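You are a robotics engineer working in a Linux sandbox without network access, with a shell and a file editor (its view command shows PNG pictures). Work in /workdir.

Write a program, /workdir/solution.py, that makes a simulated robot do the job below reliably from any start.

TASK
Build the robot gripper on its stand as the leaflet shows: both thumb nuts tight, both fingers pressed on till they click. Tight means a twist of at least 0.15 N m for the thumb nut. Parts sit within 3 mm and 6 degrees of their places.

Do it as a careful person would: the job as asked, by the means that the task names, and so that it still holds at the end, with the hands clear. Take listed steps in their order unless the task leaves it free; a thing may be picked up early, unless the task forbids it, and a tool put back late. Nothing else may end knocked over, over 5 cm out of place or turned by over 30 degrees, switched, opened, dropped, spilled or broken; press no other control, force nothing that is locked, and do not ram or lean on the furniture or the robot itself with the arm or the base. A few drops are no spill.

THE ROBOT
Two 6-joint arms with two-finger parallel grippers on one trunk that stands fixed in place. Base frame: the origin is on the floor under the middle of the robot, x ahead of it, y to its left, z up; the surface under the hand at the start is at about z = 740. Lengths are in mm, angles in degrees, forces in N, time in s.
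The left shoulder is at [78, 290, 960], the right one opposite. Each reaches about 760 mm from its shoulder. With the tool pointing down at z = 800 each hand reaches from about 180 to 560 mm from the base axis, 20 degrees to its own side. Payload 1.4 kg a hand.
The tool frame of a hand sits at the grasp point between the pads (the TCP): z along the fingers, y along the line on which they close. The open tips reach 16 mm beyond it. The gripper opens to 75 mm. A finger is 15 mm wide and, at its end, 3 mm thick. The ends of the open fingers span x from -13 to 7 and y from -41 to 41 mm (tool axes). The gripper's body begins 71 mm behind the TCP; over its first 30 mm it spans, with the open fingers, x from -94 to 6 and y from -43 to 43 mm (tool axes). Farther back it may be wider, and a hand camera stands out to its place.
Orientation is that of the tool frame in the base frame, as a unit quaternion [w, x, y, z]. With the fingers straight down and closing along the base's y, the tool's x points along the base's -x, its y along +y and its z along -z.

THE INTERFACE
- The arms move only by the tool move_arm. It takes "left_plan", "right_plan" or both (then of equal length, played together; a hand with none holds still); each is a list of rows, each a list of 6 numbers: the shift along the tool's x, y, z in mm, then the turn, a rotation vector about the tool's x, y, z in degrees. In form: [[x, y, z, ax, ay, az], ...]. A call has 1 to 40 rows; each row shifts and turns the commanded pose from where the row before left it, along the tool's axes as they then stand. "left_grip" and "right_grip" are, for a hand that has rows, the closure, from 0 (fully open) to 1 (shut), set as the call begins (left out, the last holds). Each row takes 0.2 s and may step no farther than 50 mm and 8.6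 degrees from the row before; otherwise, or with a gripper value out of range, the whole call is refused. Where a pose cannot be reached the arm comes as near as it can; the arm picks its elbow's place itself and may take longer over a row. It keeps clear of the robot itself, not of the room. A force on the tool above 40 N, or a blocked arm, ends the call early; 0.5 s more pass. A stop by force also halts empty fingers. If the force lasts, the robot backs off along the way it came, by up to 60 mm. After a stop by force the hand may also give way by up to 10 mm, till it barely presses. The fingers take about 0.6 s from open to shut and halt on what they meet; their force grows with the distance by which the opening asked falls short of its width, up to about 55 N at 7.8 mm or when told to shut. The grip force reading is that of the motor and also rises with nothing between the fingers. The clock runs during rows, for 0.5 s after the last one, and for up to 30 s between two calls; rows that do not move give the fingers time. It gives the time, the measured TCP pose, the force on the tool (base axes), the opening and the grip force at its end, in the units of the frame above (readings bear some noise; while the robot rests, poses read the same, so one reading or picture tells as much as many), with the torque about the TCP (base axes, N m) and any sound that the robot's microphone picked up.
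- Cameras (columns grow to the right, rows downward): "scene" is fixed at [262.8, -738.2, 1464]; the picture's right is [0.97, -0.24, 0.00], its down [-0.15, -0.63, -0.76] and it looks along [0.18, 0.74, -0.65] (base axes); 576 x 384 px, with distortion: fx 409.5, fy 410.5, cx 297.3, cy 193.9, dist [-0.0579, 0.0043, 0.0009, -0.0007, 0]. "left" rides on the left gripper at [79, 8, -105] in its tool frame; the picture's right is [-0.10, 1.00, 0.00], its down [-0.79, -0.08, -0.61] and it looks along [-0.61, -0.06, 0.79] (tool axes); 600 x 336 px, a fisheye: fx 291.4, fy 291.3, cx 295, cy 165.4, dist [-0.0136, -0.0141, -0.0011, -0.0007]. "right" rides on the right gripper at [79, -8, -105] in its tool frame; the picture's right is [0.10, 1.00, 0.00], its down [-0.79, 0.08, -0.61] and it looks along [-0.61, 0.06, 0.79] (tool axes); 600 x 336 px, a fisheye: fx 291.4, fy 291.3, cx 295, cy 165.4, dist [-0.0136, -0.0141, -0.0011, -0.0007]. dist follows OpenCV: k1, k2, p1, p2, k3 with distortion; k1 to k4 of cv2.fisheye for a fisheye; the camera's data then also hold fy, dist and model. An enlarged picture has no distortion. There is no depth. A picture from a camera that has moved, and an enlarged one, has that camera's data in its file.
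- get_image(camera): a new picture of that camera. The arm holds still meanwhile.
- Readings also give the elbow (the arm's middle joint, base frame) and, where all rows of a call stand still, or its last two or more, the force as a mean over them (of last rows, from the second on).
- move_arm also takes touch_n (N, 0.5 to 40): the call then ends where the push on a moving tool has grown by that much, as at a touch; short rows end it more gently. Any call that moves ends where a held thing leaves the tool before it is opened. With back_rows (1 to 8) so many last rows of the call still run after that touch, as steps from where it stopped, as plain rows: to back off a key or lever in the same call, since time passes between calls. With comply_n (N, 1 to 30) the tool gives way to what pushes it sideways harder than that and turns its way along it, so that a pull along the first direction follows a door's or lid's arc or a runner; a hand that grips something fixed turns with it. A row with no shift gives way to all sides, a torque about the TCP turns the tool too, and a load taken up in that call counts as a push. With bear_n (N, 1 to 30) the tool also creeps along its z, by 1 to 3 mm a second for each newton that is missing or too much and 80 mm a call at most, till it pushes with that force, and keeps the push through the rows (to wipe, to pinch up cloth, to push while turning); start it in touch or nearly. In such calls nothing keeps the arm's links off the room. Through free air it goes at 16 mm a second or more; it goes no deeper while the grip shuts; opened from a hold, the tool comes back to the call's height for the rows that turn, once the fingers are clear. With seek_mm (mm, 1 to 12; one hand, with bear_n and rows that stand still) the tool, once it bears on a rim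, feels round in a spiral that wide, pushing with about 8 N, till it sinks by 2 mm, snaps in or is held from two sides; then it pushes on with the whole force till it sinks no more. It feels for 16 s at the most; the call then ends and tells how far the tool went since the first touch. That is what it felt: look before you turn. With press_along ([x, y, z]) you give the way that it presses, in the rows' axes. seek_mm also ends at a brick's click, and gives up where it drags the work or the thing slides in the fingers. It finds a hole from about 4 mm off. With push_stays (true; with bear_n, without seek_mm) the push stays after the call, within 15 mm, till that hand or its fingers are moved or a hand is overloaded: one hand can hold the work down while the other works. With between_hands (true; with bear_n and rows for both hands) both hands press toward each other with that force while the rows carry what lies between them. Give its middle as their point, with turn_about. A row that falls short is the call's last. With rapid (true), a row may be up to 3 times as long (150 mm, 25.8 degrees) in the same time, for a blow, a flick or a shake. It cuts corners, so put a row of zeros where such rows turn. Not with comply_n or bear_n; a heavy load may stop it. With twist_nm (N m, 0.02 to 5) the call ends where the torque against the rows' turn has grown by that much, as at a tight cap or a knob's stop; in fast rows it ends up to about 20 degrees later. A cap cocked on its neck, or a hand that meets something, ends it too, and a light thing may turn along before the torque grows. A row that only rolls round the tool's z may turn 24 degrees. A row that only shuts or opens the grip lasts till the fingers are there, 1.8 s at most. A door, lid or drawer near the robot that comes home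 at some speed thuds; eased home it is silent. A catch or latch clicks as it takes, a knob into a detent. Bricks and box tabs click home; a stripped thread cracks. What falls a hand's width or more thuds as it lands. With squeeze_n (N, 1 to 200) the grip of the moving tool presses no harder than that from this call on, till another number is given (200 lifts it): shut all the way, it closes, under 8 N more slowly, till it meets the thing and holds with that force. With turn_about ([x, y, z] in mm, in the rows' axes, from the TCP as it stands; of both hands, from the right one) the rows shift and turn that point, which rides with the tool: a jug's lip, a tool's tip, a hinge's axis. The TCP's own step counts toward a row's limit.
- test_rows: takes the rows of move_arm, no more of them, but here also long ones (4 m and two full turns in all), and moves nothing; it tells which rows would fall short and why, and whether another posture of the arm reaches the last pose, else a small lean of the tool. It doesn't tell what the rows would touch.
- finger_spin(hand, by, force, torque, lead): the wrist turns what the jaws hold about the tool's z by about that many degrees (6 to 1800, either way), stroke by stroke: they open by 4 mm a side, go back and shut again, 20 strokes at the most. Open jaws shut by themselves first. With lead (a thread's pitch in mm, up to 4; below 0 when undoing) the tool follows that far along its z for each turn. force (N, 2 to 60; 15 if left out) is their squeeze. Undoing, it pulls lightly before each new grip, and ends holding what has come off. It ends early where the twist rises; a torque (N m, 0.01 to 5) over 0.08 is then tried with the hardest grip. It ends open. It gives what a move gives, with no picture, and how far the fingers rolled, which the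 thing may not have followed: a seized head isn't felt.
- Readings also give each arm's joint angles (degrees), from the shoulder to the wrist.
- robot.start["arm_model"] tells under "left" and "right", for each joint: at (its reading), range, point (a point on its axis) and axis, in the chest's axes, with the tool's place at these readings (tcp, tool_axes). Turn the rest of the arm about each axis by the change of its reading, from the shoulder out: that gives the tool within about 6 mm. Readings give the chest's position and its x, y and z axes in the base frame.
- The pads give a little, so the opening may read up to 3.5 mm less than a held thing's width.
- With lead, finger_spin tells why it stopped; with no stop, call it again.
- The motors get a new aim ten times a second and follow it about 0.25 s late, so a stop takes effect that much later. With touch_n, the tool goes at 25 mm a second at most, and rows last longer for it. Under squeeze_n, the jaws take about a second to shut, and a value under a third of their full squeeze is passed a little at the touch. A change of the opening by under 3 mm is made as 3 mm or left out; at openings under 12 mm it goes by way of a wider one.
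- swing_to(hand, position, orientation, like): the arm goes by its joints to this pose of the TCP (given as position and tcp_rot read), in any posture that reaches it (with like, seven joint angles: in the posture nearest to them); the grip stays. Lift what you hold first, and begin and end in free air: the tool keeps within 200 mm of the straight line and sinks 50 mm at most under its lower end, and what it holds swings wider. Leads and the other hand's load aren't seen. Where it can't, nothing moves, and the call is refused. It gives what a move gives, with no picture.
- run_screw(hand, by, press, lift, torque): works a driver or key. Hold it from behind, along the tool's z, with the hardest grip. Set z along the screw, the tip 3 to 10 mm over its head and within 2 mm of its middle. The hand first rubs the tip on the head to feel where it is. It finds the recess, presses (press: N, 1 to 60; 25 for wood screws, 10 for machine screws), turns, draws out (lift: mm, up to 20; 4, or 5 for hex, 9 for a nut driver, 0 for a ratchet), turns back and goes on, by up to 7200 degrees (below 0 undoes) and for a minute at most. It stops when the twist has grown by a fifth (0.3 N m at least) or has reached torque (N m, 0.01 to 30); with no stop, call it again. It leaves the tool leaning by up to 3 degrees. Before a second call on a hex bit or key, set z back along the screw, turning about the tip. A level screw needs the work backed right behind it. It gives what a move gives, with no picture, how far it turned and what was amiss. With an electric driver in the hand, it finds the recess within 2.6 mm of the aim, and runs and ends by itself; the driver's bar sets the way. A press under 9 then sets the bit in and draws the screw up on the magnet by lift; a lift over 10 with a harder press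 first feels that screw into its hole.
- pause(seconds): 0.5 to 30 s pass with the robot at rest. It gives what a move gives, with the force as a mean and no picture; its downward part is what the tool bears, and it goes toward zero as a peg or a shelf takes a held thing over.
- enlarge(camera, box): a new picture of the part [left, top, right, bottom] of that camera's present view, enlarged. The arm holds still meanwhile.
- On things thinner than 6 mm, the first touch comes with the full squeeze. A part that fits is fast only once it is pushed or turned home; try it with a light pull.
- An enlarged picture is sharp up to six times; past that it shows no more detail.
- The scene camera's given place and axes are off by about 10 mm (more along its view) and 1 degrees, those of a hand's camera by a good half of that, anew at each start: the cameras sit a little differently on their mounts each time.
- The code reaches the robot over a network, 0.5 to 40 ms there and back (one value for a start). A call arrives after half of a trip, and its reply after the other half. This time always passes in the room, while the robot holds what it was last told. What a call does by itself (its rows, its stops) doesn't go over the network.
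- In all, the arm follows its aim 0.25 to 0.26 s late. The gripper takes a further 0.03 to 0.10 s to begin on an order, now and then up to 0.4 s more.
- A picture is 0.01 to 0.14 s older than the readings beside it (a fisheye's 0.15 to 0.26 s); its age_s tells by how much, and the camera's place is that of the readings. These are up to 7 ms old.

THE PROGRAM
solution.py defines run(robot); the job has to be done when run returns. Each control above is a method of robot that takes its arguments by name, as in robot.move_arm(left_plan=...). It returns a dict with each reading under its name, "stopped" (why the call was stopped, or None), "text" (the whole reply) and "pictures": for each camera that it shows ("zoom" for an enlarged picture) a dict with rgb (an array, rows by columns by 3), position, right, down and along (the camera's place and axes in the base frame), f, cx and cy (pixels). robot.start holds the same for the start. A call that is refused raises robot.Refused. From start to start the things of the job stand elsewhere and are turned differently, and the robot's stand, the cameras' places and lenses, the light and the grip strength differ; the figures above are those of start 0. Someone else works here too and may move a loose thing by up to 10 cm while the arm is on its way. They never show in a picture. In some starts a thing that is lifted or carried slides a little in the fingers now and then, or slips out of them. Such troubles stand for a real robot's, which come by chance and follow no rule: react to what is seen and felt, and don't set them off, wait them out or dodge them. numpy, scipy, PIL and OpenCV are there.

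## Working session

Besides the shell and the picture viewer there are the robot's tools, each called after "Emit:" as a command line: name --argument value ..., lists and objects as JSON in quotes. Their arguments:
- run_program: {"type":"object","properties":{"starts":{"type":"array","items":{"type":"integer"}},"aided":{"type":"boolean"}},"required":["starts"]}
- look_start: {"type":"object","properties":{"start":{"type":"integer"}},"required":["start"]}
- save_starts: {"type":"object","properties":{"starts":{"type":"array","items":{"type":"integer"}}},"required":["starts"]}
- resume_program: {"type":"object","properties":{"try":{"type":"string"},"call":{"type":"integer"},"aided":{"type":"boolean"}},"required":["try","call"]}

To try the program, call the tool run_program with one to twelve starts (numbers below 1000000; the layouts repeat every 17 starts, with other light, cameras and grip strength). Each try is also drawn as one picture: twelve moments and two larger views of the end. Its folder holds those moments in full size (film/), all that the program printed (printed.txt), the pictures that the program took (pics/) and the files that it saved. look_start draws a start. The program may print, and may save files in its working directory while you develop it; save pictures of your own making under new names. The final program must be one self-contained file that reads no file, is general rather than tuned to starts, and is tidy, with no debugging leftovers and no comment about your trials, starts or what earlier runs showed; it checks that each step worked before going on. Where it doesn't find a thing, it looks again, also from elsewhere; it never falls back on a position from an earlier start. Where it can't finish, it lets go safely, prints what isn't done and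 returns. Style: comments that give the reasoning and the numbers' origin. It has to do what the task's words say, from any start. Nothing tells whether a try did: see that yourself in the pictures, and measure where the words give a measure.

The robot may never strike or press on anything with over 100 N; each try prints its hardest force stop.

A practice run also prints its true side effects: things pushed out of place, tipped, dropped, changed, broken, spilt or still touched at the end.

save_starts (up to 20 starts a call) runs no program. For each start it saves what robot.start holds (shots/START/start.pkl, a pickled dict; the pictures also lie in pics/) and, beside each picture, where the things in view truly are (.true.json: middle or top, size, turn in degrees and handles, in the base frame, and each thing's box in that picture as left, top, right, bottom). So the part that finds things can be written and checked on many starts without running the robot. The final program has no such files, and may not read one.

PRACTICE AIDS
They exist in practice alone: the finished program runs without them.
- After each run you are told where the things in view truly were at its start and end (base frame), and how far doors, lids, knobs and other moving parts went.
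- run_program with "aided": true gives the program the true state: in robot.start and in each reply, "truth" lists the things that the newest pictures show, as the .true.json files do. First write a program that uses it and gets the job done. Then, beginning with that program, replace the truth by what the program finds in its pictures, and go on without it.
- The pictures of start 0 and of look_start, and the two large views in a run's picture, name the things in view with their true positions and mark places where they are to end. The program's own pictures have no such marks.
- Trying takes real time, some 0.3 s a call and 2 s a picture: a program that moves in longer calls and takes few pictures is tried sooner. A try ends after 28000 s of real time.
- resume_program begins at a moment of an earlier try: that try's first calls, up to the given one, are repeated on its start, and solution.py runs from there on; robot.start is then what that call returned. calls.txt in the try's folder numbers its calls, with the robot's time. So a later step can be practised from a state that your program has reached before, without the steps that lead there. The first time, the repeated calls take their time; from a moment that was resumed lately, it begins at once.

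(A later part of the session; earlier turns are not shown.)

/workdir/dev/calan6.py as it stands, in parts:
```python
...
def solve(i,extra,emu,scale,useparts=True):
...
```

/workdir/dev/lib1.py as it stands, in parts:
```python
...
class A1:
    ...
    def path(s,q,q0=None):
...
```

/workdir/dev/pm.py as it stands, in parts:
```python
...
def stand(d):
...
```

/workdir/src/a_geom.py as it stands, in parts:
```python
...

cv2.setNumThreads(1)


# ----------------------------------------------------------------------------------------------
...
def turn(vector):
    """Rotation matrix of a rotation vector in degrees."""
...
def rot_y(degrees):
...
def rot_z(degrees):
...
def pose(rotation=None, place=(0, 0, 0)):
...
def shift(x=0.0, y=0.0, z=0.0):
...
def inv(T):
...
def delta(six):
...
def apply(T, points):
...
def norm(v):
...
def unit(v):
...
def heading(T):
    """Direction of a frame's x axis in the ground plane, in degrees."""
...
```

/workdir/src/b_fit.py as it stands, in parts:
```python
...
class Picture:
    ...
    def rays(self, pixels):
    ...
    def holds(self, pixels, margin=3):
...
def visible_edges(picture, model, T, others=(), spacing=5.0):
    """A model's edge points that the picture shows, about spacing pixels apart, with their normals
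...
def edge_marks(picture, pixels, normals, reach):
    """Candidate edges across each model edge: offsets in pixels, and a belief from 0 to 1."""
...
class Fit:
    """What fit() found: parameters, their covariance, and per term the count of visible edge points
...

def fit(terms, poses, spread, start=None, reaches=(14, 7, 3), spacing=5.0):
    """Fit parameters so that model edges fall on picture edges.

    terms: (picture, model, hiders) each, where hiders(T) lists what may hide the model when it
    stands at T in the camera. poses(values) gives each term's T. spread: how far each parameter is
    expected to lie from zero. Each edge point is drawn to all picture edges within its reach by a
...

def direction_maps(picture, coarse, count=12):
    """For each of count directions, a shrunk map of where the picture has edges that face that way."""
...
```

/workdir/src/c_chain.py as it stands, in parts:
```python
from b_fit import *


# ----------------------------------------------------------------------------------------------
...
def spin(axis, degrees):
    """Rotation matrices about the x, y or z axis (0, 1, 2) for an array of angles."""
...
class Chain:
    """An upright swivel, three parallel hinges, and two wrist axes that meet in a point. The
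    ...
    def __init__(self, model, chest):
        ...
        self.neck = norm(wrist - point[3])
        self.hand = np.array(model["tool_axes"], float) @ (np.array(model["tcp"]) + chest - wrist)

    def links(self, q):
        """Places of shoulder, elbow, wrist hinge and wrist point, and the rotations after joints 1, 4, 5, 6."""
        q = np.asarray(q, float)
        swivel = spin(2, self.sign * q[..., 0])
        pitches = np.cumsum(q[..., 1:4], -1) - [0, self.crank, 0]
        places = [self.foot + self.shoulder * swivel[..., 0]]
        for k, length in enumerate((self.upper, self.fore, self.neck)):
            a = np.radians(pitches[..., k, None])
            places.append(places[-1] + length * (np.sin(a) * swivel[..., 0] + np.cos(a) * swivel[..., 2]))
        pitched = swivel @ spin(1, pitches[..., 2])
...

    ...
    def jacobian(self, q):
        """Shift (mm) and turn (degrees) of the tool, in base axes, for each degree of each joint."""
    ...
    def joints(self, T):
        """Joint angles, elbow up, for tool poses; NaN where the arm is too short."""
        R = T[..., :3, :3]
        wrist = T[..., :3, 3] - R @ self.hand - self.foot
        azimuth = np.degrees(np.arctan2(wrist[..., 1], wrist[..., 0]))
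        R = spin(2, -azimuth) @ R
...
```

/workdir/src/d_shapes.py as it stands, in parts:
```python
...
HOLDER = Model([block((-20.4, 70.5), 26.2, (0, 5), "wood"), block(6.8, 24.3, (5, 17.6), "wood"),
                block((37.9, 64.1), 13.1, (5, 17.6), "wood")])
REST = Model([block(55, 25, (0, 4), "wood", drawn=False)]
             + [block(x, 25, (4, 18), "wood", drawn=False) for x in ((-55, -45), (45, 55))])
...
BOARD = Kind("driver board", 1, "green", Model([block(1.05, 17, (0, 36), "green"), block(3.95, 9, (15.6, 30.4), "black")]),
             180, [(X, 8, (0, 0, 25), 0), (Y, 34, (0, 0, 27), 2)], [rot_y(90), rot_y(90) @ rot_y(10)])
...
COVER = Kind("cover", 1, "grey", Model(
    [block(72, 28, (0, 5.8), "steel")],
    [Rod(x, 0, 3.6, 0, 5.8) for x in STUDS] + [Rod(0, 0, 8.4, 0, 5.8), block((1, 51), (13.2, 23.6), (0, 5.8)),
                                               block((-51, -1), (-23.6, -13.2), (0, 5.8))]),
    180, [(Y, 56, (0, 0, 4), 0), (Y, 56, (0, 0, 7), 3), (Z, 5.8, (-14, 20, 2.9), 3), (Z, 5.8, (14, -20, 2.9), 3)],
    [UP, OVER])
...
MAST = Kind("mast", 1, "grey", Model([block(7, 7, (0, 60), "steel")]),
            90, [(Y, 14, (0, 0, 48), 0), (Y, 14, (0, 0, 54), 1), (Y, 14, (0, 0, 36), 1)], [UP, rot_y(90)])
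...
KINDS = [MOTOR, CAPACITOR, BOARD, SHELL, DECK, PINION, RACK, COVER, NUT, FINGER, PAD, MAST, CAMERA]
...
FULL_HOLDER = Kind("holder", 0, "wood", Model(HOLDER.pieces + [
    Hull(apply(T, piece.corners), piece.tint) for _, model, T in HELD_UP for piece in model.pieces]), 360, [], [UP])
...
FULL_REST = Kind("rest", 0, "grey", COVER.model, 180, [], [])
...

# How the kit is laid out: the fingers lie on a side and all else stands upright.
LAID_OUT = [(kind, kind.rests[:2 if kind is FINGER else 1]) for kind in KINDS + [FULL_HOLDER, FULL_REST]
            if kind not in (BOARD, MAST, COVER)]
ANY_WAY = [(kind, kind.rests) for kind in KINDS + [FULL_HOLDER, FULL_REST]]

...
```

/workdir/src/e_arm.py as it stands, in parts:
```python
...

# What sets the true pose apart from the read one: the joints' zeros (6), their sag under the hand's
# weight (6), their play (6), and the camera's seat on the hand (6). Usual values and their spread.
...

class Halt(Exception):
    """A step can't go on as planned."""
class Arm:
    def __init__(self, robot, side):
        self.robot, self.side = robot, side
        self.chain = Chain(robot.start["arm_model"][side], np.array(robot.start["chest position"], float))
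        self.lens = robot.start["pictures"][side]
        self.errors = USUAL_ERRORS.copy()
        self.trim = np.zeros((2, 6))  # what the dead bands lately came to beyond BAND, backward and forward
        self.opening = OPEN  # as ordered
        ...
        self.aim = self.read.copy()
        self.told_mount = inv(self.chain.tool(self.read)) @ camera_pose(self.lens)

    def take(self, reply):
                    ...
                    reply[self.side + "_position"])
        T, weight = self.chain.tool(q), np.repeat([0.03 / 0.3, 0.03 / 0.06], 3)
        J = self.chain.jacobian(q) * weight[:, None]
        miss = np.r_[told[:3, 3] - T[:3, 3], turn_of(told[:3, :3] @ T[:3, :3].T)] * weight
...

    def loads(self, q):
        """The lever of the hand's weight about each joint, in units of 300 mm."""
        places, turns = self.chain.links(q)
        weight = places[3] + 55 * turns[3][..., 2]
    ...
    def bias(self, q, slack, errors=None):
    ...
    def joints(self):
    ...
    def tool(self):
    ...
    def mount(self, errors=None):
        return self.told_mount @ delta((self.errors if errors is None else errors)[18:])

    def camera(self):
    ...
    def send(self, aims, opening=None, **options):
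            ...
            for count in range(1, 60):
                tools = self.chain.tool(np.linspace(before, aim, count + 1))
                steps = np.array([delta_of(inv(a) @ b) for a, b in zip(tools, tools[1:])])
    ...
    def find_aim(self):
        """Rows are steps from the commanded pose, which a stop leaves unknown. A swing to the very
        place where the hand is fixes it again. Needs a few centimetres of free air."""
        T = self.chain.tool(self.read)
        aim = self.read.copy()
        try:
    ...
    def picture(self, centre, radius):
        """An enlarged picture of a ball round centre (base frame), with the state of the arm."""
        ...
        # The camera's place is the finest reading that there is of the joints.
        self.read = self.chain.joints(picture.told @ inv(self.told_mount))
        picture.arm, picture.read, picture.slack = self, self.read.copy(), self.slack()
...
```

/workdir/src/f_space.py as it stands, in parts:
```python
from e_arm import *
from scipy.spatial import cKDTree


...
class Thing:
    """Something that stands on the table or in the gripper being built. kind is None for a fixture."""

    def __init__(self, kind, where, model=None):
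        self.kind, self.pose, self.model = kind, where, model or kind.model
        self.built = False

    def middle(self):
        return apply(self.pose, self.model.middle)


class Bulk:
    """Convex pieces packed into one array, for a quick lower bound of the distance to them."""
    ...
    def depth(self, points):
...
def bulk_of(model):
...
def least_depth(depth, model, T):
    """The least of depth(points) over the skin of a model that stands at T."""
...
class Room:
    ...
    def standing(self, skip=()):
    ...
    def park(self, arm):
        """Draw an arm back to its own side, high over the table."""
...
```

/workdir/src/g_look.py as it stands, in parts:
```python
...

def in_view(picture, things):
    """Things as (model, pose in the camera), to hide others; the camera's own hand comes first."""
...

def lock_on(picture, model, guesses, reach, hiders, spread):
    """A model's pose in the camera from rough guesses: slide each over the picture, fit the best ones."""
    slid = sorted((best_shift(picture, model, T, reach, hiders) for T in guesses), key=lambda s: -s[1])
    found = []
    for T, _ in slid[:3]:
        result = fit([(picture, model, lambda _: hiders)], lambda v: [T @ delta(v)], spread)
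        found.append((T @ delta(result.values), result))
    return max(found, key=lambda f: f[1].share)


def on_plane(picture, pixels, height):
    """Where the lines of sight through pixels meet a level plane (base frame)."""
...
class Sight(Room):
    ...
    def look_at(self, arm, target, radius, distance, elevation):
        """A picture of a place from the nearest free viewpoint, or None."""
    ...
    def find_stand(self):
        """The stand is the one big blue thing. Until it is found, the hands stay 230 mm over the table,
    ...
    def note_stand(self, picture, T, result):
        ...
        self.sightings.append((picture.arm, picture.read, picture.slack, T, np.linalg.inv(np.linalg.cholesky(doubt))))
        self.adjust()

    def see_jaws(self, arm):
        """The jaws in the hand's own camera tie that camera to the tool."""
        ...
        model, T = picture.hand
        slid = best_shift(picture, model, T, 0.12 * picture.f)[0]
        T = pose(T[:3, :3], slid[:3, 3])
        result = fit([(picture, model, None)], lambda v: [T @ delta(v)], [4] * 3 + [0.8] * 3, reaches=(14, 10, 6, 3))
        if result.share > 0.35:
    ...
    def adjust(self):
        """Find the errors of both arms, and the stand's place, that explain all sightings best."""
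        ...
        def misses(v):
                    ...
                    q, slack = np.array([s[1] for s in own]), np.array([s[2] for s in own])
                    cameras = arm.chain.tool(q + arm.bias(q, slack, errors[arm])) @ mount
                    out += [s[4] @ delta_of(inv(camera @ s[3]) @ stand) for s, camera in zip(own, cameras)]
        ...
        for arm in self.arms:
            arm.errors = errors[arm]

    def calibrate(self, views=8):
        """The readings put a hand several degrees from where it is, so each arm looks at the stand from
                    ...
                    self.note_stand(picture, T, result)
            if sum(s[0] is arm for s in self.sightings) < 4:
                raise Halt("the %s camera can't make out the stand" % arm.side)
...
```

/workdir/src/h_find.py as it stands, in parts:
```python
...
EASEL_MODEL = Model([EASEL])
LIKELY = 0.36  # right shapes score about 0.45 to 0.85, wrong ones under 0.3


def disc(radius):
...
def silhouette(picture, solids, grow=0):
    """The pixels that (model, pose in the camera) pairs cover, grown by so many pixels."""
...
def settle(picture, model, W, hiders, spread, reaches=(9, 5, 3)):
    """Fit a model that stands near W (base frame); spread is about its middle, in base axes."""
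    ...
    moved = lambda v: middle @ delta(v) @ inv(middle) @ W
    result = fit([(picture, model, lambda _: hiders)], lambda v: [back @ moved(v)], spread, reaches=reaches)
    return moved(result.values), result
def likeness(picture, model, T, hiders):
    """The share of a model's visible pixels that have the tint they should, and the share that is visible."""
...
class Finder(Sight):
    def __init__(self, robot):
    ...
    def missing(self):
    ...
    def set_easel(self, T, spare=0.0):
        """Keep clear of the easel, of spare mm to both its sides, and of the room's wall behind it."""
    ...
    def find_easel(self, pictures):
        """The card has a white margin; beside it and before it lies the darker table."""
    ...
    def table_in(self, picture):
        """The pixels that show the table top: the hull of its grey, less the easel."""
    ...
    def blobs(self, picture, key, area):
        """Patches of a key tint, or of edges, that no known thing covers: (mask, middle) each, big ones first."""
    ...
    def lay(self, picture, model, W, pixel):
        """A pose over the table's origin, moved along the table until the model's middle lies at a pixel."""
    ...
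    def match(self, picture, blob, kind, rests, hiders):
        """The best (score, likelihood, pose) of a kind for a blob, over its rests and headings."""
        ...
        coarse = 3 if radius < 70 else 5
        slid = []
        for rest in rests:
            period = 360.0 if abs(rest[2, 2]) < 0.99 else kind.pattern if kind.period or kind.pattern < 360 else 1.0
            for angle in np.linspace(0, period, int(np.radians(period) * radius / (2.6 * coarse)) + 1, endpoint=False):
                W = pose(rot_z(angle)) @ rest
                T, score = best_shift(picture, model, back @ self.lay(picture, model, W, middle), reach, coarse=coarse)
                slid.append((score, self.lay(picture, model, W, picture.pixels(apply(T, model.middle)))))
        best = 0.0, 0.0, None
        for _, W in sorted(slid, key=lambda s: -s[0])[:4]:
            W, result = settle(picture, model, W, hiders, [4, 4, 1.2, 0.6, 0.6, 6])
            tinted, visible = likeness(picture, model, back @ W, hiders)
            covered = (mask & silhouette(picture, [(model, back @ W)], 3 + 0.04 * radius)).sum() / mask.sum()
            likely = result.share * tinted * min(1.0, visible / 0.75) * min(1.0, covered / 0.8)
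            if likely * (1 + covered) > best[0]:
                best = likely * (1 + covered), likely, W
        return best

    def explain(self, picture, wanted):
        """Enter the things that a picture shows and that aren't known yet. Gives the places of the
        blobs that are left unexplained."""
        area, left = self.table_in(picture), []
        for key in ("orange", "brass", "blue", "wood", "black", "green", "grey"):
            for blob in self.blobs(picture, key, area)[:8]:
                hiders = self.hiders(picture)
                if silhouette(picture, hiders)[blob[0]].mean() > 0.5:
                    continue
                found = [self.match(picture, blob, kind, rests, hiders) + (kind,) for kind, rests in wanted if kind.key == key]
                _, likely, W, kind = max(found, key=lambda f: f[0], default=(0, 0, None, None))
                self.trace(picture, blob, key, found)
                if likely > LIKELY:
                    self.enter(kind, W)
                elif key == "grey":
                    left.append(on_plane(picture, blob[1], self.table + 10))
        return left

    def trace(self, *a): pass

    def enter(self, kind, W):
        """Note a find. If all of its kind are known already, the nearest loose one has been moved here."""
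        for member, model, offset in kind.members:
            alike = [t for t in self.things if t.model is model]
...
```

```bash
cd /workdir; python - <<'E'
import re
p='src/c_chain.py'; s=open(p).read()
s=s.replace('''from b_fit import *
''','''from b_fit import *
from copy import copy
''')
s=s.replace('''        self.hand = np.array(model["tool_axes"], float) @ (np.array(model["tcp"]) + chest - wrist)
''','''        self.hand = np.array(model["tool_axes"], float) @ (np.array(model["tcp"]) + chest - wrist)
        self.tilt = np.eye(3)

    def as_built(self, offset, tilt):
        """The same arm with its foot shifted and tilted, and with the lengths that pictures bear out."""
        chain = copy(self)
        chain.foot, chain.tilt = self.foot + offset, turn(np.r_[tilt, 0])
        chain.upper, chain.fore, chain.neck = self.upper - 0.3, self.fore - 0.44, self.neck + 0.14
        chain.hand = self.hand + [-0.6, 0.2, -2.2]
        return chain
''')
s=s.replace("swivel = spin(2, self.sign * q[..., 0])","swivel = self.tilt @ spin(2, self.sign * q[..., 0])")
s=s.replace('''        R = T[..., :3, :3]
        wrist = T[..., :3, 3] - R @ self.hand - self.foot
''','''        R = self.tilt.T @ T[..., :3, :3]
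        wrist = (T[..., :3, 3] - self.foot) @ self.tilt - R @ self.hand
''')
open(p,'w').write(s)

p='src/e_arm.py'; s=open(p).read()
a=s.index('# What sets the true pose'); b=s.index('class Halt')
s=s[:a]+'''# What sets the true pose apart from the read one, with usual values and their spread: the joints'
# zeros (6), their sag under the hand's weight (6), their play (6), the camera's seat on the hand (6),
# and the shift (3) and tilt (2) of the arm's foot.
USUAL_ERRORS = np.r_[0, 0, -0.5, 0, 0, 0, 0, 0.42, 0.49, 1.13, 1.84, 0, -0.19, -0.05, -0.02, -0.05, -0.12, -0.12,
                     np.zeros(6), 2.77, -0.43, -2.37, 0, -0.86]
ERROR_SPREAD = np.r_[0.45, 0.2, 0.25, 2.7, 1.5, 2.2, 0.01, 0.1, 0.15, 0.2, 0.4, 0.01, np.full(6, 0.03),
                     4, 4, 9, 0.45, 0.45, 0.45, 1.3, 1.3, 1.3, 0.22, 0.22]


'''+s[b:]
s=s.replace('''        self.chain = Chain(robot.start["arm_model"][side], np.array(robot.start["chest position"], float))
        self.lens = robot.start["pictures"][side]
        self.errors = USUAL_ERRORS.copy()
''','''        self.told = Chain(robot.start["arm_model"][side], np.array(robot.start["chest position"], float))
        # The readings are best for a hand that hangs 330 mm before its shoulder, whatever the zeros are.
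        hanging = pose(rot_y(180), self.told.foot * [1, 1, 0] + [330, 0, 900])
        self.drift = self.told.jacobian(self.told.joints(hanging))[:3]
        self.errors = USUAL_ERRORS.copy()
        self.chain = self.true_chain(self.errors)
        self.lens = robot.start["pictures"][side]
''')
s=s.replace("self.told_mount = inv(self.chain.tool(self.read))","self.told_mount = inv(self.told.tool(self.read))")
s=s.replace("T, weight = self.chain.tool(q), np.repeat","T, weight = self.told.tool(q), np.repeat")
s=s.replace("J = self.chain.jacobian(q) * weight","J = self.told.jacobian(q) * weight")
s=s.replace('''    def loads(self, q):
        """The lever of the hand's weight about each joint, in units of 300 mm."""
        places, turns = self.chain.links(q)''','''    def true_chain(self, errors):
        return self.told.as_built(errors[24:27] - self.drift @ errors[:6], errors[27:])

    def loads(self, q):
        """The lever of the hand's weight about each joint, in units of 300 mm."""
        places, turns = self.told.links(q)''')
s=s.replace("(self.errors if errors is None else errors)[18:])","(self.errors if errors is None else errors)[18:24])")
s=s.replace("tools = self.chain.tool(np.linspace(before, aim, count + 1))","tools = self.told.tool(np.linspace(before, aim, count + 1))")
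s=s.replace('''        T = self.chain.tool(self.read)
        aim = self.read.copy()''','''        T = self.told.tool(self.read)
        aim = self.read.copy()''')
s=s.replace("self.read = self.chain.joints(picture.told @ inv(self.told_mount))","self.read = self.told.joints(picture.told @ inv(self.told_mount))")
open(p,'w').write(s)

p='src/g_look.py'; s=open(p).read()
s=s.replace("cameras = arm.chain.tool(q + arm.bias(q, slack, errors[arm])) @ mount","cameras = arm.true_chain(errors[arm]).tool(q + arm.bias(q, slack, errors[arm])) @ mount")
s=s.replace("            arm.errors = errors[arm]\n","            arm.errors, arm.chain = errors[arm], arm.true_chain(errors[arm])\n")
open(p,'w').write(s)
E
grep -n "chain\." src/e_arm.py
```

```text
69:        nod = -self.chain.sign * np.cross(turns[1][..., 0], weight - places[3])[..., 2]
87:        return self.chain.tool(self.joints())
97:        return self.chain.margin(q - self.errors[:6])
150:        tools = self.chain.tool(fine)
164:        path = self.chain.joints(poses(np.array([turn(s * change) for s in shares]) @ start[:3, :3],
```

```bash
cd /workdir; python - <<'E'
p='src/b_fit.py'; s=open(p).read()
a=s.index('def fit(terms'); b=s.index('def direction_maps')
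s=s[:a]+'''def fit(terms, places, spread, reaches=(14, 7, 3), spacing=5.0):
    """Fit parameters so that model edges fall on picture edges.

    terms: (picture, model, what may hide it) each; places(values) gives each term's pose in its
    camera. spread: how far each parameter is expected to lie from zero. Each edge point is drawn to
    all picture edges within its reach by a weight that narrows step by step, so that a wrong
    neighbour does not hold it."""
    spread = np.asarray(spread, float)
    values, prior = np.zeros(len(spread)), np.diag(spread ** -2.0)
    edges, moved = None, 0.0
    for reach in reaches:
        now = places(values)
        if edges is None or moved > 5:
            edges, moved = [visible_edges(*term[:2], T, term[2], spacing) for term, T in zip(terms, now)], 0.0
        counts = [len(points) for points, _ in edges]
        if not any(counts):
            return Fit(values, np.diag(spread ** 2), counts, [0.0] * len(terms))
        nudged = np.array([places(values + 1e-3 * e) for e in np.eye(len(values))])
        rows, marks = [], []
        for k, ((picture, _, _), (points, normals)) in enumerate(zip(terms, edges)):
            if len(points):
                pixels = picture.pixels(apply(now[k], points))
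                others = picture.pixels(np.swapaxes(nudged[:, k, :3, :3] @ points.T + nudged[:, k, :3, 3:], 1, 2))
                rows.append(((others - pixels) * normals).sum(-1).T / 1e-3)
                marks.append(edge_marks(picture, pixels, normals, reach))
        rows, (offsets, beliefs) = np.vstack(rows), (np.vstack(v) for v in zip(*marks))
        step = np.zeros(len(values))
        for width in np.repeat(np.geomspace(reach / 2, max(0.7, reach / 6), 4), 3):
            weight = beliefs * np.exp(-0.5 * ((offsets - (rows @ step)[:, None]) / width) ** 2)
            total = weight.sum(1)
            aim = (weight * offsets).sum(1) / np.maximum(total, 1e-9)
            # Neighbouring points err alike, so each counts as a tenth of a measurement.
            trust = 0.1 * total / (total + 0.15) / width ** 2
            information = rows.T @ (rows * trust[:, None]) + prior
            step = np.linalg.solve(information, rows.T @ (trust * aim) - prior @ values)
        values, moved = values + step, moved + np.abs(rows @ step).max()
    on_edge = np.minimum(1.5 * (beliefs * np.exp(-0.5 * ((offsets - (rows @ step)[:, None]) / 1.2) ** 2)).max(1), 1)
    shares = [float(s.mean()) if len(s) else 0.0 for s in np.split(on_edge, np.cumsum(counts)[:-1])]
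    return Fit(values, np.linalg.inv(information), counts, shares)


def best_shift(picture, solids, reach, others=(), coarse=3):
    """Slide the edges of (model, pose in the camera) pairs over the picture by up to reach pixels.
    Gives the turn about the camera that brings them to the best match, and that match from 0 to 1."""
    edges = [visible_edges(picture, model, T, [s for s in (*solids, *others) if s[1] is not T], 7.0) for model, T in solids]
    points = np.vstack([apply(T, points) for (points, _), (_, T) in zip(edges, solids)])
    normals = np.vstack([normals for _, normals in edges])
    if len(points) < 8:
        return np.eye(4), 0.0
    maps = direction_maps(picture, coarse)
    r = int(reach / coarse) + 1
    padded = np.pad(maps, ((0, 0), (r, r), (r, r)))
    cells = np.minimum((picture.pixels(points) / coarse).astype(int), np.array(maps.shape[:0:-1]) - 1)
    bins = np.round(np.arctan2(normals[:, 1], normals[:, 0]) / np.pi * len(maps)).astype(int) % len(maps)
    total = np.zeros((2 * r + 1, 2 * r + 1), np.float32)
    for (u, v), b in zip(cells, bins):
        total += padded[b, v:v + 2 * r + 1, u:u + 2 * r + 1]
    v, u = np.unravel_index(total.argmax(), total.shape)
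    middle = points.mean(0)
    a, b = unit(middle), unit(picture.rays(picture.pixels(middle) + coarse * np.array([u - r, v - r])))
    return pose(turn(np.degrees(np.cross(a, b)))), float(total.max() / len(points))


'''+s[b:]
open(p,'w').write(s)

p='src/g_look.py'; s=open(p).read()
a=s.index('def in_view'); b=s.index('def on_plane')
s=s[:a]+'''def lock_on(picture, model, guesses, reach, hiders, spread):
    """A model's pose in the camera from rough guesses: slide each over the picture, fit the best ones."""
    slid = sorted(((*best_shift(picture, [(model, T)], reach, hiders), T) for T in guesses), key=lambda s: -s[1])
    found = []
    for change, _, T in slid[:3]:
        result = fit([(picture, model, hiders)], lambda v: [change @ T @ delta(v)], spread)
        found.append((change @ T @ delta(result.values), result))
    return max(found, key=lambda f: f[1].share)


'''+s[b:]
s=s.replace('''        slid = best_shift(picture, model, T, 0.12 * picture.f)[0]
''','''        slid = best_shift(picture, [picture.hand], 0.12 * picture.f)[0] @ T
''').replace("fit([(picture, model, None)], lambda v","fit([(picture, model, ())], lambda v")
s=s.replace("def calibrate(self, views=8):","def calibrate(self, views=5):")
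s=s.replace("if sum(s[0] is arm for s in self.sightings) < 4:","if sum(s[0] is arm for s in self.sightings) < 3:")
s=s.replace('''            self.adjust()
            self.park(arm)
''','''            self.adjust()
''')
open(p,'w').write(s)

p='src/f_space.py'; s=open(p).read()
s=s.replace('''    def __init__(self, kind, where, model=None):
        self.kind, self.pose, self.model = kind, where, model or kind.model
        self.built = False
''','''    def __init__(self, kind, where, model=None, likely=1.0):
        self.kind, self.pose, self.model = kind, where, model or kind.model
        self.likely = likely  # how well the pictures bear it out, from 0 to 1
        self.built = False
''').replace("from scipy.spatial import cKDTree\n","")
open(p,'w').write(s)

p='src/h_find.py'; s=open(p).read()
s=s.replace('''LIKELY = 0.36  # right shapes score about 0.45 to 0.85, wrong ones under 0.3
''','''# Right shapes score about 0.45 to 0.9 and wrong ones up to 0.55: a middling score needs a second view.
LIKELY, SURE = 0.36, 0.62
''')
s=s.replace("fit([(picture, model, lambda _: hiders)], lambda v","fit([(picture, model, hiders)], lambda v")
a=s.index('        slid = []\n'); 
s=s[:a]+'''        slid = []
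        for rest in rests:
            period = 360.0 if abs(rest[2, 2]) < 0.99 else kind.pattern if kind.period or kind.pattern < 360 else 1.0
            for angle in np.linspace(0, period, int(np.radians(period) * radius / (2.6 * coarse)) + 1, endpoint=False):
                W = pose(rot_z(angle)) @ rest
                T = back @ self.lay(picture, model, W, middle)
                change, score = best_shift(picture, [(model, T)], reach, coarse=coarse)
                slid.append((score, self.lay(picture, model, W, picture.pixels(apply(change @ T, model.middle)))))
        best = 0.0, 0.0, None
        for _, W in sorted(slid, key=lambda s: -s[0])[:4]:
            W, result = settle(picture, model, W, hiders, [4, 4, 1.2, 0.6, 0.6, 6])
            tinted, visible = likeness(picture, model, back @ W, hiders)
            covered = (mask & silhouette(picture, [(model, back @ W)], 3 + 0.04 * radius)).sum() / mask.sum()
            likely = result.share * tinted * min(1.0, visible / 0.75) * min(1.0, covered / 0.8)
            if likely * (1 + covered) > best[0]:
                best = likely * (1 + covered), likely, W
        return best

    def recheck(self, picture, thing):
        """How well a picture bears out a thing within 6 mm of its known place, and its pose by that
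        picture; None if the picture doesn't show that place well."""
        hiders, T = self.hiders(picture, [thing]), inv(picture.pose) @ thing.pose
        if not picture.holds(picture.pixels(apply(T, thing.model.corners)), 10).all():
            return None
        if likeness(picture, thing.model, T, hiders)[1] < 0.8:
            return None
        middle = apply(T, thing.model.middle)
        change, _ = best_shift(picture, [(thing.model, T)], 6 * picture.f / middle[2], hiders)
        slid = on_plane(picture, picture.pixels(apply(change, middle)), thing.middle()[2]) - thing.middle()
        W, result = settle(picture, thing.model, shift(*slid) @ thing.pose, hiders, [3, 3, 0.8, 0.4, 0.4, 4])
        return result.share * likeness(picture, thing.model, inv(picture.pose) @ W, hiders)[0], W

    def review(self, picture, wanted):
        """Bring the known things up to date with a picture. What was in doubt, or is not where it
        was, has to be found anew. Gives the places of the blobs that are left unexplained."""
        doubted = []
        for thing in self.standing():
            if not thing.built and thing.model is not REST:
                seen = self.recheck(picture, thing)
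                if seen and (thing.likely < SURE and thing.model not in WITH_FIXTURE or seen[0] < 0.22):
                    doubted.append(thing)
                elif seen and seen[0] > LIKELY and thing.likely < SURE:
                    thing.likely = 1 - (1 - thing.likely) * (1 - seen[0])
        self.things = [t for t in self.things if t not in doubted]
        area, left = self.table_in(picture), []
        rim = ~cv2.erode((area & ~silhouette(picture, [picture.hand])).astype(np.uint8), disc(8), borderValue=0).astype(bool)
        for key in ("orange", "brass", "blue", "wood", "black", "green", "grey"):
            for blob in self.blobs(picture, key, area)[:8]:
                hiders = self.hiders(picture)
                if silhouette(picture, hiders)[blob[0]].mean() > 0.5:
                    continue
                found = [self.match(picture, blob, kind, rests, hiders) + (kind,) for kind, rests in wanted if kind.key == key]
                _, likely, W, kind = max(found, key=lambda f: f[0], default=(0, 0, None, None))
                self.trace(picture, blob, key, found)
                if likely > LIKELY and abs(W[1, 3]) < 660 and min(w.depth(W[None, :3, 3])[0] for w in self.walls) > 0:
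                    # A blob that runs out of view may be a corner of something bigger.
                    self.enter(kind, W, min(likely, 0.55) if rim[blob[0]].any() else likely, doubted)
                elif not rim[blob[0]].any():
                    left.append(on_plane(picture, blob[1], self.table + 10))
        return left

    def trace(self, *a): pass

    def enter(self, kind, W, likely, doubted):
        """Note a find, unless it overlaps something more likely. One too many of a kind puts the others in doubt."""
        for member, model, offset in kind.members:
            new = Thing(member, W @ offset, model, likely)
            for old in doubted:
                if old.model is model and norm(old.middle() - new.middle()) < 12:
                    new.likely = 1 - (1 - likely) * (1 - old.likely)
            clashes = [t for t in self.standing() if norm(t.middle() - new.middle()) < t.model.radius + model.radius
                       and (t.model is model or not {t.model, model} <= WITH_FIXTURE)
                       and least_depth(bulk_of(t.model).depth, model, inv(t.pose) @ new.pose) < -2]
            if all(t.likely < new.likely for t in clashes):
                self.things = [t for t in self.things if t not in clashes]
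                alike = [t for t in self.standing() if t.model is model and not t.built]
                if sum(t.model is model for t in self.things) >= (member.count if member else 1):
                    for thing in alike if new.likely >= SURE else ():
                        thing.likely = min(thing.likely, 0.5)
                    new.likely = min(new.likely, 0.6)
                self.things.append(new)

    def scan(self, place, wanted, radius=150, turn_taken=0):
        """Look at a place on the table with the arm that has the easier way there, or on odd turns
        with the other one; gives what review() does."""
        arms = sorted((a for a in self.arms if not a.held), key=lambda a: norm(place - a.chain.foot))
        if turn_taken % 2 and norm(place - arms[-1].chain.foot) < 650:
            arms.reverse()
        distance = (330, 420) if radius > 100 else (220, 340)
        for arm in arms:
            picture = self.look_at(arm, place, radius, distance, (35, 60) if turn_taken else (45, 80))
            if picture:
                return self.review(picture, wanted)
        return []

    def survey(self, places, wanted, needed=KINDS):
        """Look over places until nothing that is needed is missing, and again at all that is in doubt."""
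        places, odd, looks = list(places), [], []
        looked = lambda place: sum(norm(place - p) < 35 for p in looks)
        for _ in range(90):
            lacking = any(kind in needed for kind in self.missing())
            doubts = [t.middle() for t in self.standing() if t.likely < SURE and t.kind and looked(t.middle()) < 3]
            odd = [p for p in odd if looked(p) < 2 and all(norm(t.middle() - p) > 0.8 * t.model.radius for t in self.things)]
            if lacking and places:
                odd += self.scan(places.pop(0), wanted)
            elif doubts or (lacking and odd):
                place = min(doubts or odd, key=lambda p: min(norm(p - a.tool()[:3, 3]) for a in self.arms))
                odd += self.scan(place, wanted, 100, looked(place))
                looks.append(place)
            else:
                break
        for kind in KINDS:
            alike = sorted((t for t in self.things if t.kind is kind), key=lambda t: -t.likely - t.built)
            self.things = [t for t in self.things if t not in alike[kind.count:]]
        return not any(kind in needed for kind in self.missing())

    def tiles(self, offset=0.0):
        """Places about 190 mm apart that cover the table but for the leaflet, in the order of a sweep by each arm."""
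        sweep = [(280, 100), (280, 310), (280, 520), (460, 520), (640, 500), (640, 300), (460, 310), (460, 100), (640, 95)]
        places = [np.array([x + offset, side * (y - offset), self.table]) for side in (1, -1) for x, y in sweep]
        return [p for p in places if self.walls[1].depth(p + [0, 0, 5]) > -20]

    def find_all(self):
        """Find the leaflet's easel and the whole kit."""
        for attempt in range(3):
            corners = [apply(self.stand.pose, [u, 190, 20]) for u in (-210, 210)]
            pictures = [self.look_at(arm, p, 170, (340, 450), (30, 55)) for arm, p in zip(self.arms, corners)]
            if self.find_easel([p for p in pictures if p]):
                break
        return self.survey(self.tiles(), LAID_OUT) or self.survey(self.tiles(70), ANY_WAY)
'''
open(p,'w').write(s)
p='src/d_shapes.py'; s=open(p).read()
s=s.replace('''# How the kit is laid out''','''WITH_FIXTURE = {HOLDER, REST, BOARD.model, MAST.model, COVER.model}

# How the kit is laid out''')
open(p,'w').write(s)
E
grep -n "set_easel\|walls" src/*.py
```

```text
src/f_space.py:87:        self.walls = [block((-200, 125), 420, (0, 1000))]  # the robot's trunk and shoulder beam
src/f_space.py:98:        """Air between a hand and the table, the walls and the things."""
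src/f_space.py:100:        gap = min([FAR] + [wall.depth(corners).min() for wall in self.walls])
src/f_space.py:115:        gap = min([FAR] + [wall.depth(corners).min() for wall in self.walls])
src/f_space.py:127:                  + [(wall.depth(balls[:, :3]) - balls[:, 3]).min() for wall in self.walls[1:]])
src/h_find.py:78:    def set_easel(self, T, spare=0.0):
src/h_find.py:81:        self.walls[1:] = [Hull(apply(T, wide)), Hull(apply(T, block(900, (200, 300), (0, 600)).corners))]
src/h_find.py:101:        self.set_easel(self.easel, 5)
src/h_find.py:202:                if likely > LIKELY and abs(W[1, 3]) < 660 and min(w.depth(W[None, :3, 3])[0] for w in self.walls) > 0:
src/h_find.py:268:        return [p for p in places if self.walls[1].depth(p + [0, 0, 5]) > -20]
```

```bash
cd /workdir; python - <<'E'
p='src/h_find.py'; s=open(p).read()
s=s.replace('''thing.likely < SURE and thing.model not in WITH_FIXTURE or seen[0] < 0.22):
                    doubted.append(thing)
''','''thing.likely < SURE and thing.model not in HOLDER_SET or seen[0] < 0.22):
                    doubted.append(thing)
                    doubted += [t for t in self.things if t.model is REST and norm(t.middle() - thing.middle()) < 25]
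''')
s=s.replace("(t.model is model or not {t.model, model} <= WITH_FIXTURE)","(t.model is model or not any({t.model, model} <= s for s in (HOLDER_SET, REST_SET)))")
s=s.replace("                self.trace(picture, blob, key, found)\n","                LOG('  blob', key, on_plane(picture, blob[1], 750)[:2].round(), [(f[3].name, round(f[1], 2)) for f in found if f[1] > 0.2])  # dev\n")
s=s.replace("    def trace(self, *a): pass\n\n","")
s=s.replace('''        self.things = [t for t in self.things if t not in doubted]
''','''        self.things = [t for t in self.things if t not in doubted]
        LOG('review', doubted)  # dev
''')
s=s.replace('''        """Find the leaflet's easel and the whole kit."""
''','''        """Find the stand, the arms' errors, the leaflet's easel and the whole kit."""
        self.find_stand()
        self.set_easel(self.stand.pose @ shift(15, 135, 0), 90)  # wherever it may stand
        self.calibrate()
''')
open(p,'w').write(s)
p='src/d_shapes.py'; s=open(p).read()
s=s.replace("WITH_FIXTURE = {HOLDER, REST, BOARD.model, MAST.model, COVER.model}","HOLDER_SET, REST_SET = {HOLDER, BOARD.model, MAST.model}, {REST, COVER.model}")
s=s.replace("ANY_WAY = [(kind, kind.rests) for kind in KINDS + [FULL_HOLDER, FULL_REST]]","""ANY_WAY = ([(kind, kind.rests) for kind in KINDS + [FULL_HOLDER, FULL_REST]]
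           + [(BOARD, [shift(0, 0, 5.7)]), (MAST, [shift(0, 0, 5.7)])])""")
open(p,'w').write(s)
p='src/a_geom.py'; s=open(p).read()
s=s.replace("cv2.setNumThreads(1)\n","cv2.setNumThreads(1)\nfrom devlog import LOG, KEEP  # dev\n")
open(p,'w').write(s)
p='src/f_space.py'; s=open(p).read()
s=s.replace('''        return apply(self.pose, self.model.middle)
''','''        return apply(self.pose, self.model.middle)

    def __repr__(self): return '%s@%s/%.2f' % (self.kind.name if self.kind else 'fix', self.middle().round().astype(int).tolist(), self.likely)  # dev
''')
open(p,'w').write(s)
E
cat > src/devlog.py <<'E'
import numpy as np, pickle, os
np.set_printoptions(precision=2,suppress=True,linewidth=200)
class S: f=None; t=0; n=0; k=0
def fmt(x):
    if isinstance(x,(float,np.floating)): return '%.2f'%x
    if isinstance(x,(list,tuple)): return '['+' '.join(fmt(v) for v in x)+']'
    return str(x)
def LOG(*a):
    if S.f: print('%4d %6.1f'%(S.n,S.t),*[fmt(x) for x in a],file=S.f,flush=True)
def KEEP(name,picture,solids):
    """store a picture with its fitted models for later viewing"""
    if not S.f: return
    import cv2, ck
    S.k+=1; os.makedirs('k',exist_ok=True)
    d=dict(jpg=cv2.imencode('.jpg',picture.rgb[...,::-1],[1,95])[1],f=picture.f,centre=picture.centre,pose=picture.pose,grey=picture.grey,width=picture.arm.width,mount=picture.arm.mount(),solids=solids)
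    ck.dump(d,'k/%04d_%d_%s.pkl'%(S.n,S.k,name.replace(' ','_')))
E
cat > dev/ck.py <<'E'
"""pickling that keeps the identity of module-level kinds and models"""
import pickle, sys
def table():
    import d_shapes as D
    t={}
    for n,v in vars(D).items():
        if isinstance(v,D.Kind) and n.isupper(): t[n]=v; t.setdefault(n+'.model',v.model)
        elif isinstance(v,D.Model) and n.isupper(): t[n]=v
    return t
def dump(obj,fn,robot=None):
    import d_shapes as D
    ids={id(v):k for k,v in reversed(list(table().items()))}
    class P(pickle.Pickler):
        def persistent_id(self,o):
            if robot is not None and o is robot: return 'robot'
            return ids.get(id(o))
    with open(fn,'wb') as f: P(f).dump(obj)
def load(fn,robot=None):
    t=table(); t['robot']=robot
    class U(pickle.Unpickler):
        def persistent_load(self,k): return t[k]
    with open(fn,'rb') as f: return U(f).load()
E
cat > dev/wrap.py <<'E'
import sys,time,json,traceback; sys.path[:0]=['/workdir/src','/workdir/dev']
from devlog import *
import ck
class Counted:
    """counts the calls and keeps the robot's time for the log"""
    def __init__(s,r,n=0): s.r=r; s.start=r.start; s.Refused=r.Refused; S.n=n; S.f=open('log.txt','w'); s.truth=r.start.get('truth')
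    def __getattr__(s,name):
        f=getattr(s.r,name)
        def g(**k):
            S.n+=1
            out=f(**k); S.t=out.get('t',S.t)
            if out.get('truth'): s.truth=out['truth']
            if out.get('stopped'): LOG('STOP',name,out['stopped'])
            if 'ound' in out.get('text','') and name!='enlarge': LOG('TEXT',[l for l in out['text'].split('\n') if 'ound' in l])
            return out
        return g
def checkpoint(c,name):
    ck.dump((S.n,c),'ck_%s.pkl'%name,c.robot); LOG('checkpoint',name,'cpu',time.process_time())
E
cat > solution.py <<'E'
import sys; sys.path[:0]=['/workdir/src','/workdir/dev']
from wrap import *
from h_find import *
def run(robot):
    c=Finder(Counted(robot))
    for a in c.arms: a.find_aim()
    ok=c.find_all()
    LOG(ok,c.things,c.stand.pose[:3,3],heading(c.stand.pose))
    checkpoint(c,'found')
E
python -c "
import sys; sys.path[:0]=['/workdir/src','/workdir/dev']
import h_find"; cat runs/013_start0/calls.txt | head -12; ls runs/013_start0
```

```text
1 0.7 s swing_to
2 1.5 s swing_to
3 3.6 s move_arm
4 3.6 s enlarge
5 4.5 s enlarge
6 4.6 s enlarge
7 7.3 s move_arm
8 9.5 s move_arm
9 9.5 s enlarge
10 13.6 s move_arm
11 13.6 s enlarge
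12 17.5 s move_arm
calls.txt
film
film.png
log.txt
pics
printed.txt
solution.py
survey.pkl
```

Emit:
run_program --starts '[9,11,12,13]'

```text
start 9: the program ran to its end; ended at 154 s after 82 calls; force stops 0; side effects: none; picture: runs/014_start9/film.png
truly, at the start (base frame, mm): gear motor middle [356.0, 17.0, 769.0], turned -148.0 degrees; driver board middle [562.0, 195.0, 764.0], turned -100.0 degrees; capacitor middle [398.0, -85.0, 755.0], turned 2.0 degrees; gripper shell middle [448.0, 507.0, 763.0], turned -84.0 degrees; guide deck middle [335.0, 493.0, 748.0], turned 79.0 degrees; brass pinion middle [266.0, 119.0, 750.0], turned 138.0 degrees; slotted cover middle [472.0, -186.0, 761.0], turned -87.0 degrees; toothed rack middle [274.0, 298.0, 757.0], turned 111.0 degrees; finger pad middle [250.0, -394.0, 753.0], turned -162.0 degrees; toothed rack middle [322.0, 131.0, 757.0], turned -104.0 degrees; finger pad middle [396.0, -33.0, 753.0], turned 135.0 degrees; camera mast middle [553.0, 145.0, 776.0], turned -100.0 degrees; wrist camera middle [486.0, -375.0, 752.0], turned 92.0 degrees; thumb nut middle [374.0, -145.0, 749.0], turned -71.0 degrees; gripper finger middle [356.0, -206.0, 748.0], turned 33.0 degrees; thumb nut middle [556.0, -189.0, 749.0], turned 78.0 degrees
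truly, at the end (base frame, mm): gear motor middle [356.0, 17.0, 769.0], turned -148.0 degrees; driver board middle [562.0, 195.0, 764.0], turned -100.0 degrees; capacitor middle [398.0, -85.0, 755.0], turned 2.0 degrees; gripper shell middle [448.0, 507.0, 763.0], turned -84.0 degrees; guide deck middle [335.0, 493.0, 748.0], turned 79.0 degrees; brass pinion middle [266.0, 119.0, 750.0], turned 138.0 degrees; slotted cover middle [472.0, -186.0, 761.0], turned -87.0 degrees; toothed rack middle [274.0, 298.0, 757.0], turned 111.0 degrees; finger pad middle [250.0, -394.0, 753.0], turned -162.0 degrees; toothed rack middle [322.0, 131.0, 757.0], turned -104.0 degrees; finger pad middle [396.0, -33.0, 753.0], turned 135.0 degrees; camera mast middle [553.0, 145.0, 776.0], turned -100.0 degrees; wrist camera middle [486.0, -375.0, 752.0], turned 92.0 degrees; thumb nut middle [374.0, -145.0, 749.0], turned -71.0 degrees; gripper finger middle [356.0, -206.0, 748.0], turned 33.0 degrees; thumb nut middle [556.0, -189.0, 749.0], turned 78.0 degrees

start 11: the program ran to its end; ended at 213 s after 118 calls; force stops 0; side effects: none; picture: runs/014_start11/film.png
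truly, at the start (base frame, mm): gear motor middle [598.0, -2.0, 769.0], turned 13.0 degrees; driver board middle [441.0, 155.0, 764.0], turned -55.0 degrees; capacitor middle [334.0, -194.0, 755.0], turned 166.0 degrees; gripper shell middle [453.0, 411.0, 763.0], turned 120.0 degrees; guide deck middle [324.0, 385.0, 748.0], turned 93.0 degrees; brass pinion middle [550.0, 37.0, 750.0], turned 106.0 degrees; slotted cover middle [413.0, -333.0, 761.0], turned -76.0 degrees; toothed rack middle [239.0, 357.0, 757.0], turned -135.0 degrees; finger pad middle [255.0, -247.0, 753.0], turned 41.0 degrees; toothed rack middle [294.0, 203.0, 757.0], turned -113.0 degrees; finger pad middle [540.0, -103.0, 753.0], turned -167.0 degrees; camera mast middle [470.0, 113.0, 776.0], turned -55.0 degrees; wrist camera middle [307.0, -78.0, 752.0], turned -116.0 degrees; thumb nut middle [361.0, -67.0, 749.0], turned -178.0 degrees; gripper finger middle [532.0, -176.0, 748.0], turned 166.0 degrees; thumb nut middle [518.0, -29.0, 749.0], turned 74.0 degrees
truly, at the end (base frame, mm): gear motor middle [598.0, -2.0, 769.0], turned 13.0 degrees; driver board middle [441.0, 155.0, 764.0], turned -55.0 degrees; capacitor middle [334.0, -194.0, 755.0], turned 166.0 degrees; gripper shell middle [453.0, 411.0, 763.0], turned 120.0 degrees; guide deck middle [324.0, 385.0, 748.0], turned 93.0 degrees; brass pinion middle [550.0, 37.0, 750.0], turned 106.0 degrees; slotted cover middle [413.0, -333.0, 761.0], turned -76.0 degrees; toothed rack middle [239.0, 357.0, 757.0], turned -135.0 degrees; finger pad middle [255.0, -247.0, 753.0], turned 41.0 degrees; toothed rack middle [294.0, 203.0, 757.0], turned -113.0 degrees; finger pad middle [540.0, -103.0, 753.0], turned -167.0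 degrees; camera mast middle [470.0, 113.0, 776.0], turned -55.0 degrees; wrist camera middle [307.0, -78.0, 752.0], turned -116.0 degrees; thumb nut middle [361.0, -67.0, 749.0], turned -178.0 degrees; gripper finger middle [532.0, -176.0, 748.0], turned 166.0 degrees; thumb nut middle [518.0, -29.0, 749.0], turned 74.0 degrees

start 12: the program ran to its end; ended at 214 s after 104 calls; force stops 0; side effects: none; picture: runs/014_start12/film.png
truly, at the start (base frame, mm): gear motor middle [343.0, 122.0, 769.0], turned 170.0 degrees; driver board middle [534.0, 125.0, 764.0], turned -78.0 degrees; capacitor middle [387.0, 20.0, 755.0], turned -151.0 degrees; gripper shell middle [228.0, 153.0, 763.0], turned 113.0 degrees; guide deck middle [311.0, -24.0, 748.0], turned -104.0 degrees; brass pinion middle [500.0, -124.0, 750.0], turned 87.0 degrees; slotted cover middle [439.0, -422.0, 761.0], turned -60.0 degrees; toothed rack middle [474.0, 229.0, 757.0], turned -143.0 degrees; finger pad middle [323.0, -256.0, 753.0], turned 153.0 degrees; toothed rack middle [289.0, 393.0, 757.0], turned -51.0 degrees; finger pad middle [291.0, -576.0, 753.0], turned -149.0 degrees; camera mast middle [545.0, 76.0, 776.0], turned -78.0 degrees; wrist camera middle [202.0, -247.0, 752.0], turned 176.0 degrees; thumb nut middle [283.0, -202.0, 749.0], turned -54.0 degrees; gripper finger middle [266.0, -372.0, 748.0], turned 161.0 degrees; thumb nut middle [528.0, 12.0, 749.0], turned -4.0 degrees
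truly, at the end (base frame, mm): gear motor middle [343.0, 122.0, 769.0], turned 170.0 degrees; driver board middle [534.0, 125.0, 764.0], turned -78.0 degrees; capacitor middle [387.0, 20.0, 755.0], turned -151.0 degrees; gripper shell middle [228.0, 153.0, 763.0], turned 113.0 degrees; guide deck middle [311.0, -24.0, 748.0], turned -104.0 degrees; brass pinion middle [500.0, -124.0, 750.0], turned 87.0 degrees; slotted cover middle [439.0, -422.0, 761.0], turned -60.0 degrees; toothed rack middle [474.0, 229.0, 757.0], turned -143.0 degrees; finger pad middle [323.0, -256.0, 753.0], turned 153.0 degrees; toothed rack middle [289.0, 393.0, 757.0], turned -51.0 degrees; finger pad middle [291.0, -576.0, 753.0], turned -149.0 degrees; camera mast middle [545.0, 76.0, 776.0], turned -78.0 degrees; wrist camera middle [202.0, -247.0, 752.0], turned 176.0 degrees; thumb nut middle [283.0, -202.0, 749.0], turned -54.0 degrees; gripper finger middle [266.0, -372.0, 748.0], turned 161.0 degrees; thumb nut middle [528.0, 12.0, 749.0], turned -4.0 degrees

start 13: the program ran to its end; ended at 156 s after 88 calls; force stops 0; side effects: none; picture: runs/014_start13/film.png
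truly, at the start (base frame, mm): gear motor middle [544.0, 286.0, 769.0], turned 50.0 degrees; driver board middle [560.0, 220.0, 764.0], turned -83.0 degrees; capacitor middle [367.0, -196.0, 755.0], turned -118.0 degrees; gripper shell middle [693.0, 307.0, 763.0], turned 30.0 degrees; guide deck middle [397.0, 423.0, 748.0], turned 130.0 degrees; brass pinion middle [310.0, 91.0, 750.0], turned 128.0 degrees; slotted cover middle [562.0, -366.0, 761.0], turned -94.0 degrees; toothed rack middle [434.0, 194.0, 757.0], turned 108.0 degrees; finger pad middle [554.0, -219.0, 753.0], turned 108.0 degrees; toothed rack middle [381.0, 14.0, 757.0], turned 120.0 degrees; finger pad middle [437.0, -151.0, 753.0], turned -1.0 degrees; camera mast middle [566.0, 170.0, 776.0], turned -83.0 degrees; wrist camera middle [324.0, -395.0, 752.0], turned 44.0 degrees; thumb nut middle [627.0, 161.0, 749.0], turned -110.0 degrees; gripper finger middle [639.0, -17.0, 748.0], turned 83.0 degrees; thumb nut middle [495.0, -168.0, 749.0], turned 104.0 degrees
truly, at the end (base frame, mm): gear motor middle [544.0, 286.0, 769.0], turned 50.0 degrees; driver board middle [560.0, 220.0, 764.0], turned -83.0 degrees; capacitor middle [367.0, -196.0, 755.0], turned -118.0 degrees; gripper shell middle [693.0, 307.0, 763.0], turned 30.0 degrees; guide deck middle [397.0, 423.0, 748.0], turned 130.0 degrees; brass pinion middle [310.0, 91.0, 750.0], turned 128.0 degrees; slotted cover middle [562.0, -366.0, 761.0], turned -94.0 degrees; toothed rack middle [434.0, 194.0, 757.0], turned 108.0 degrees; finger pad middle [554.0, -219.0, 753.0], turned 108.0 degrees; toothed rack middle [381.0, 14.0, 757.0], turned 120.0 degrees; finger pad middle [437.0, -151.0, 753.0], turned -1.0 degrees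; camera mast middle [566.0, 170.0, 776.0], turned -83.0 degrees; wrist camera middle [324.0, -395.0, 752.0], turned 44.0 degrees; thumb nut middle [627.0, 161.0, 749.0], turned -110.0 degrees; gripper finger middle [639.0, -17.0, 748.0], turned 83.0 degrees; thumb nut middle [495.0, -168.0, 749.0], turned 104.0 degrees
```

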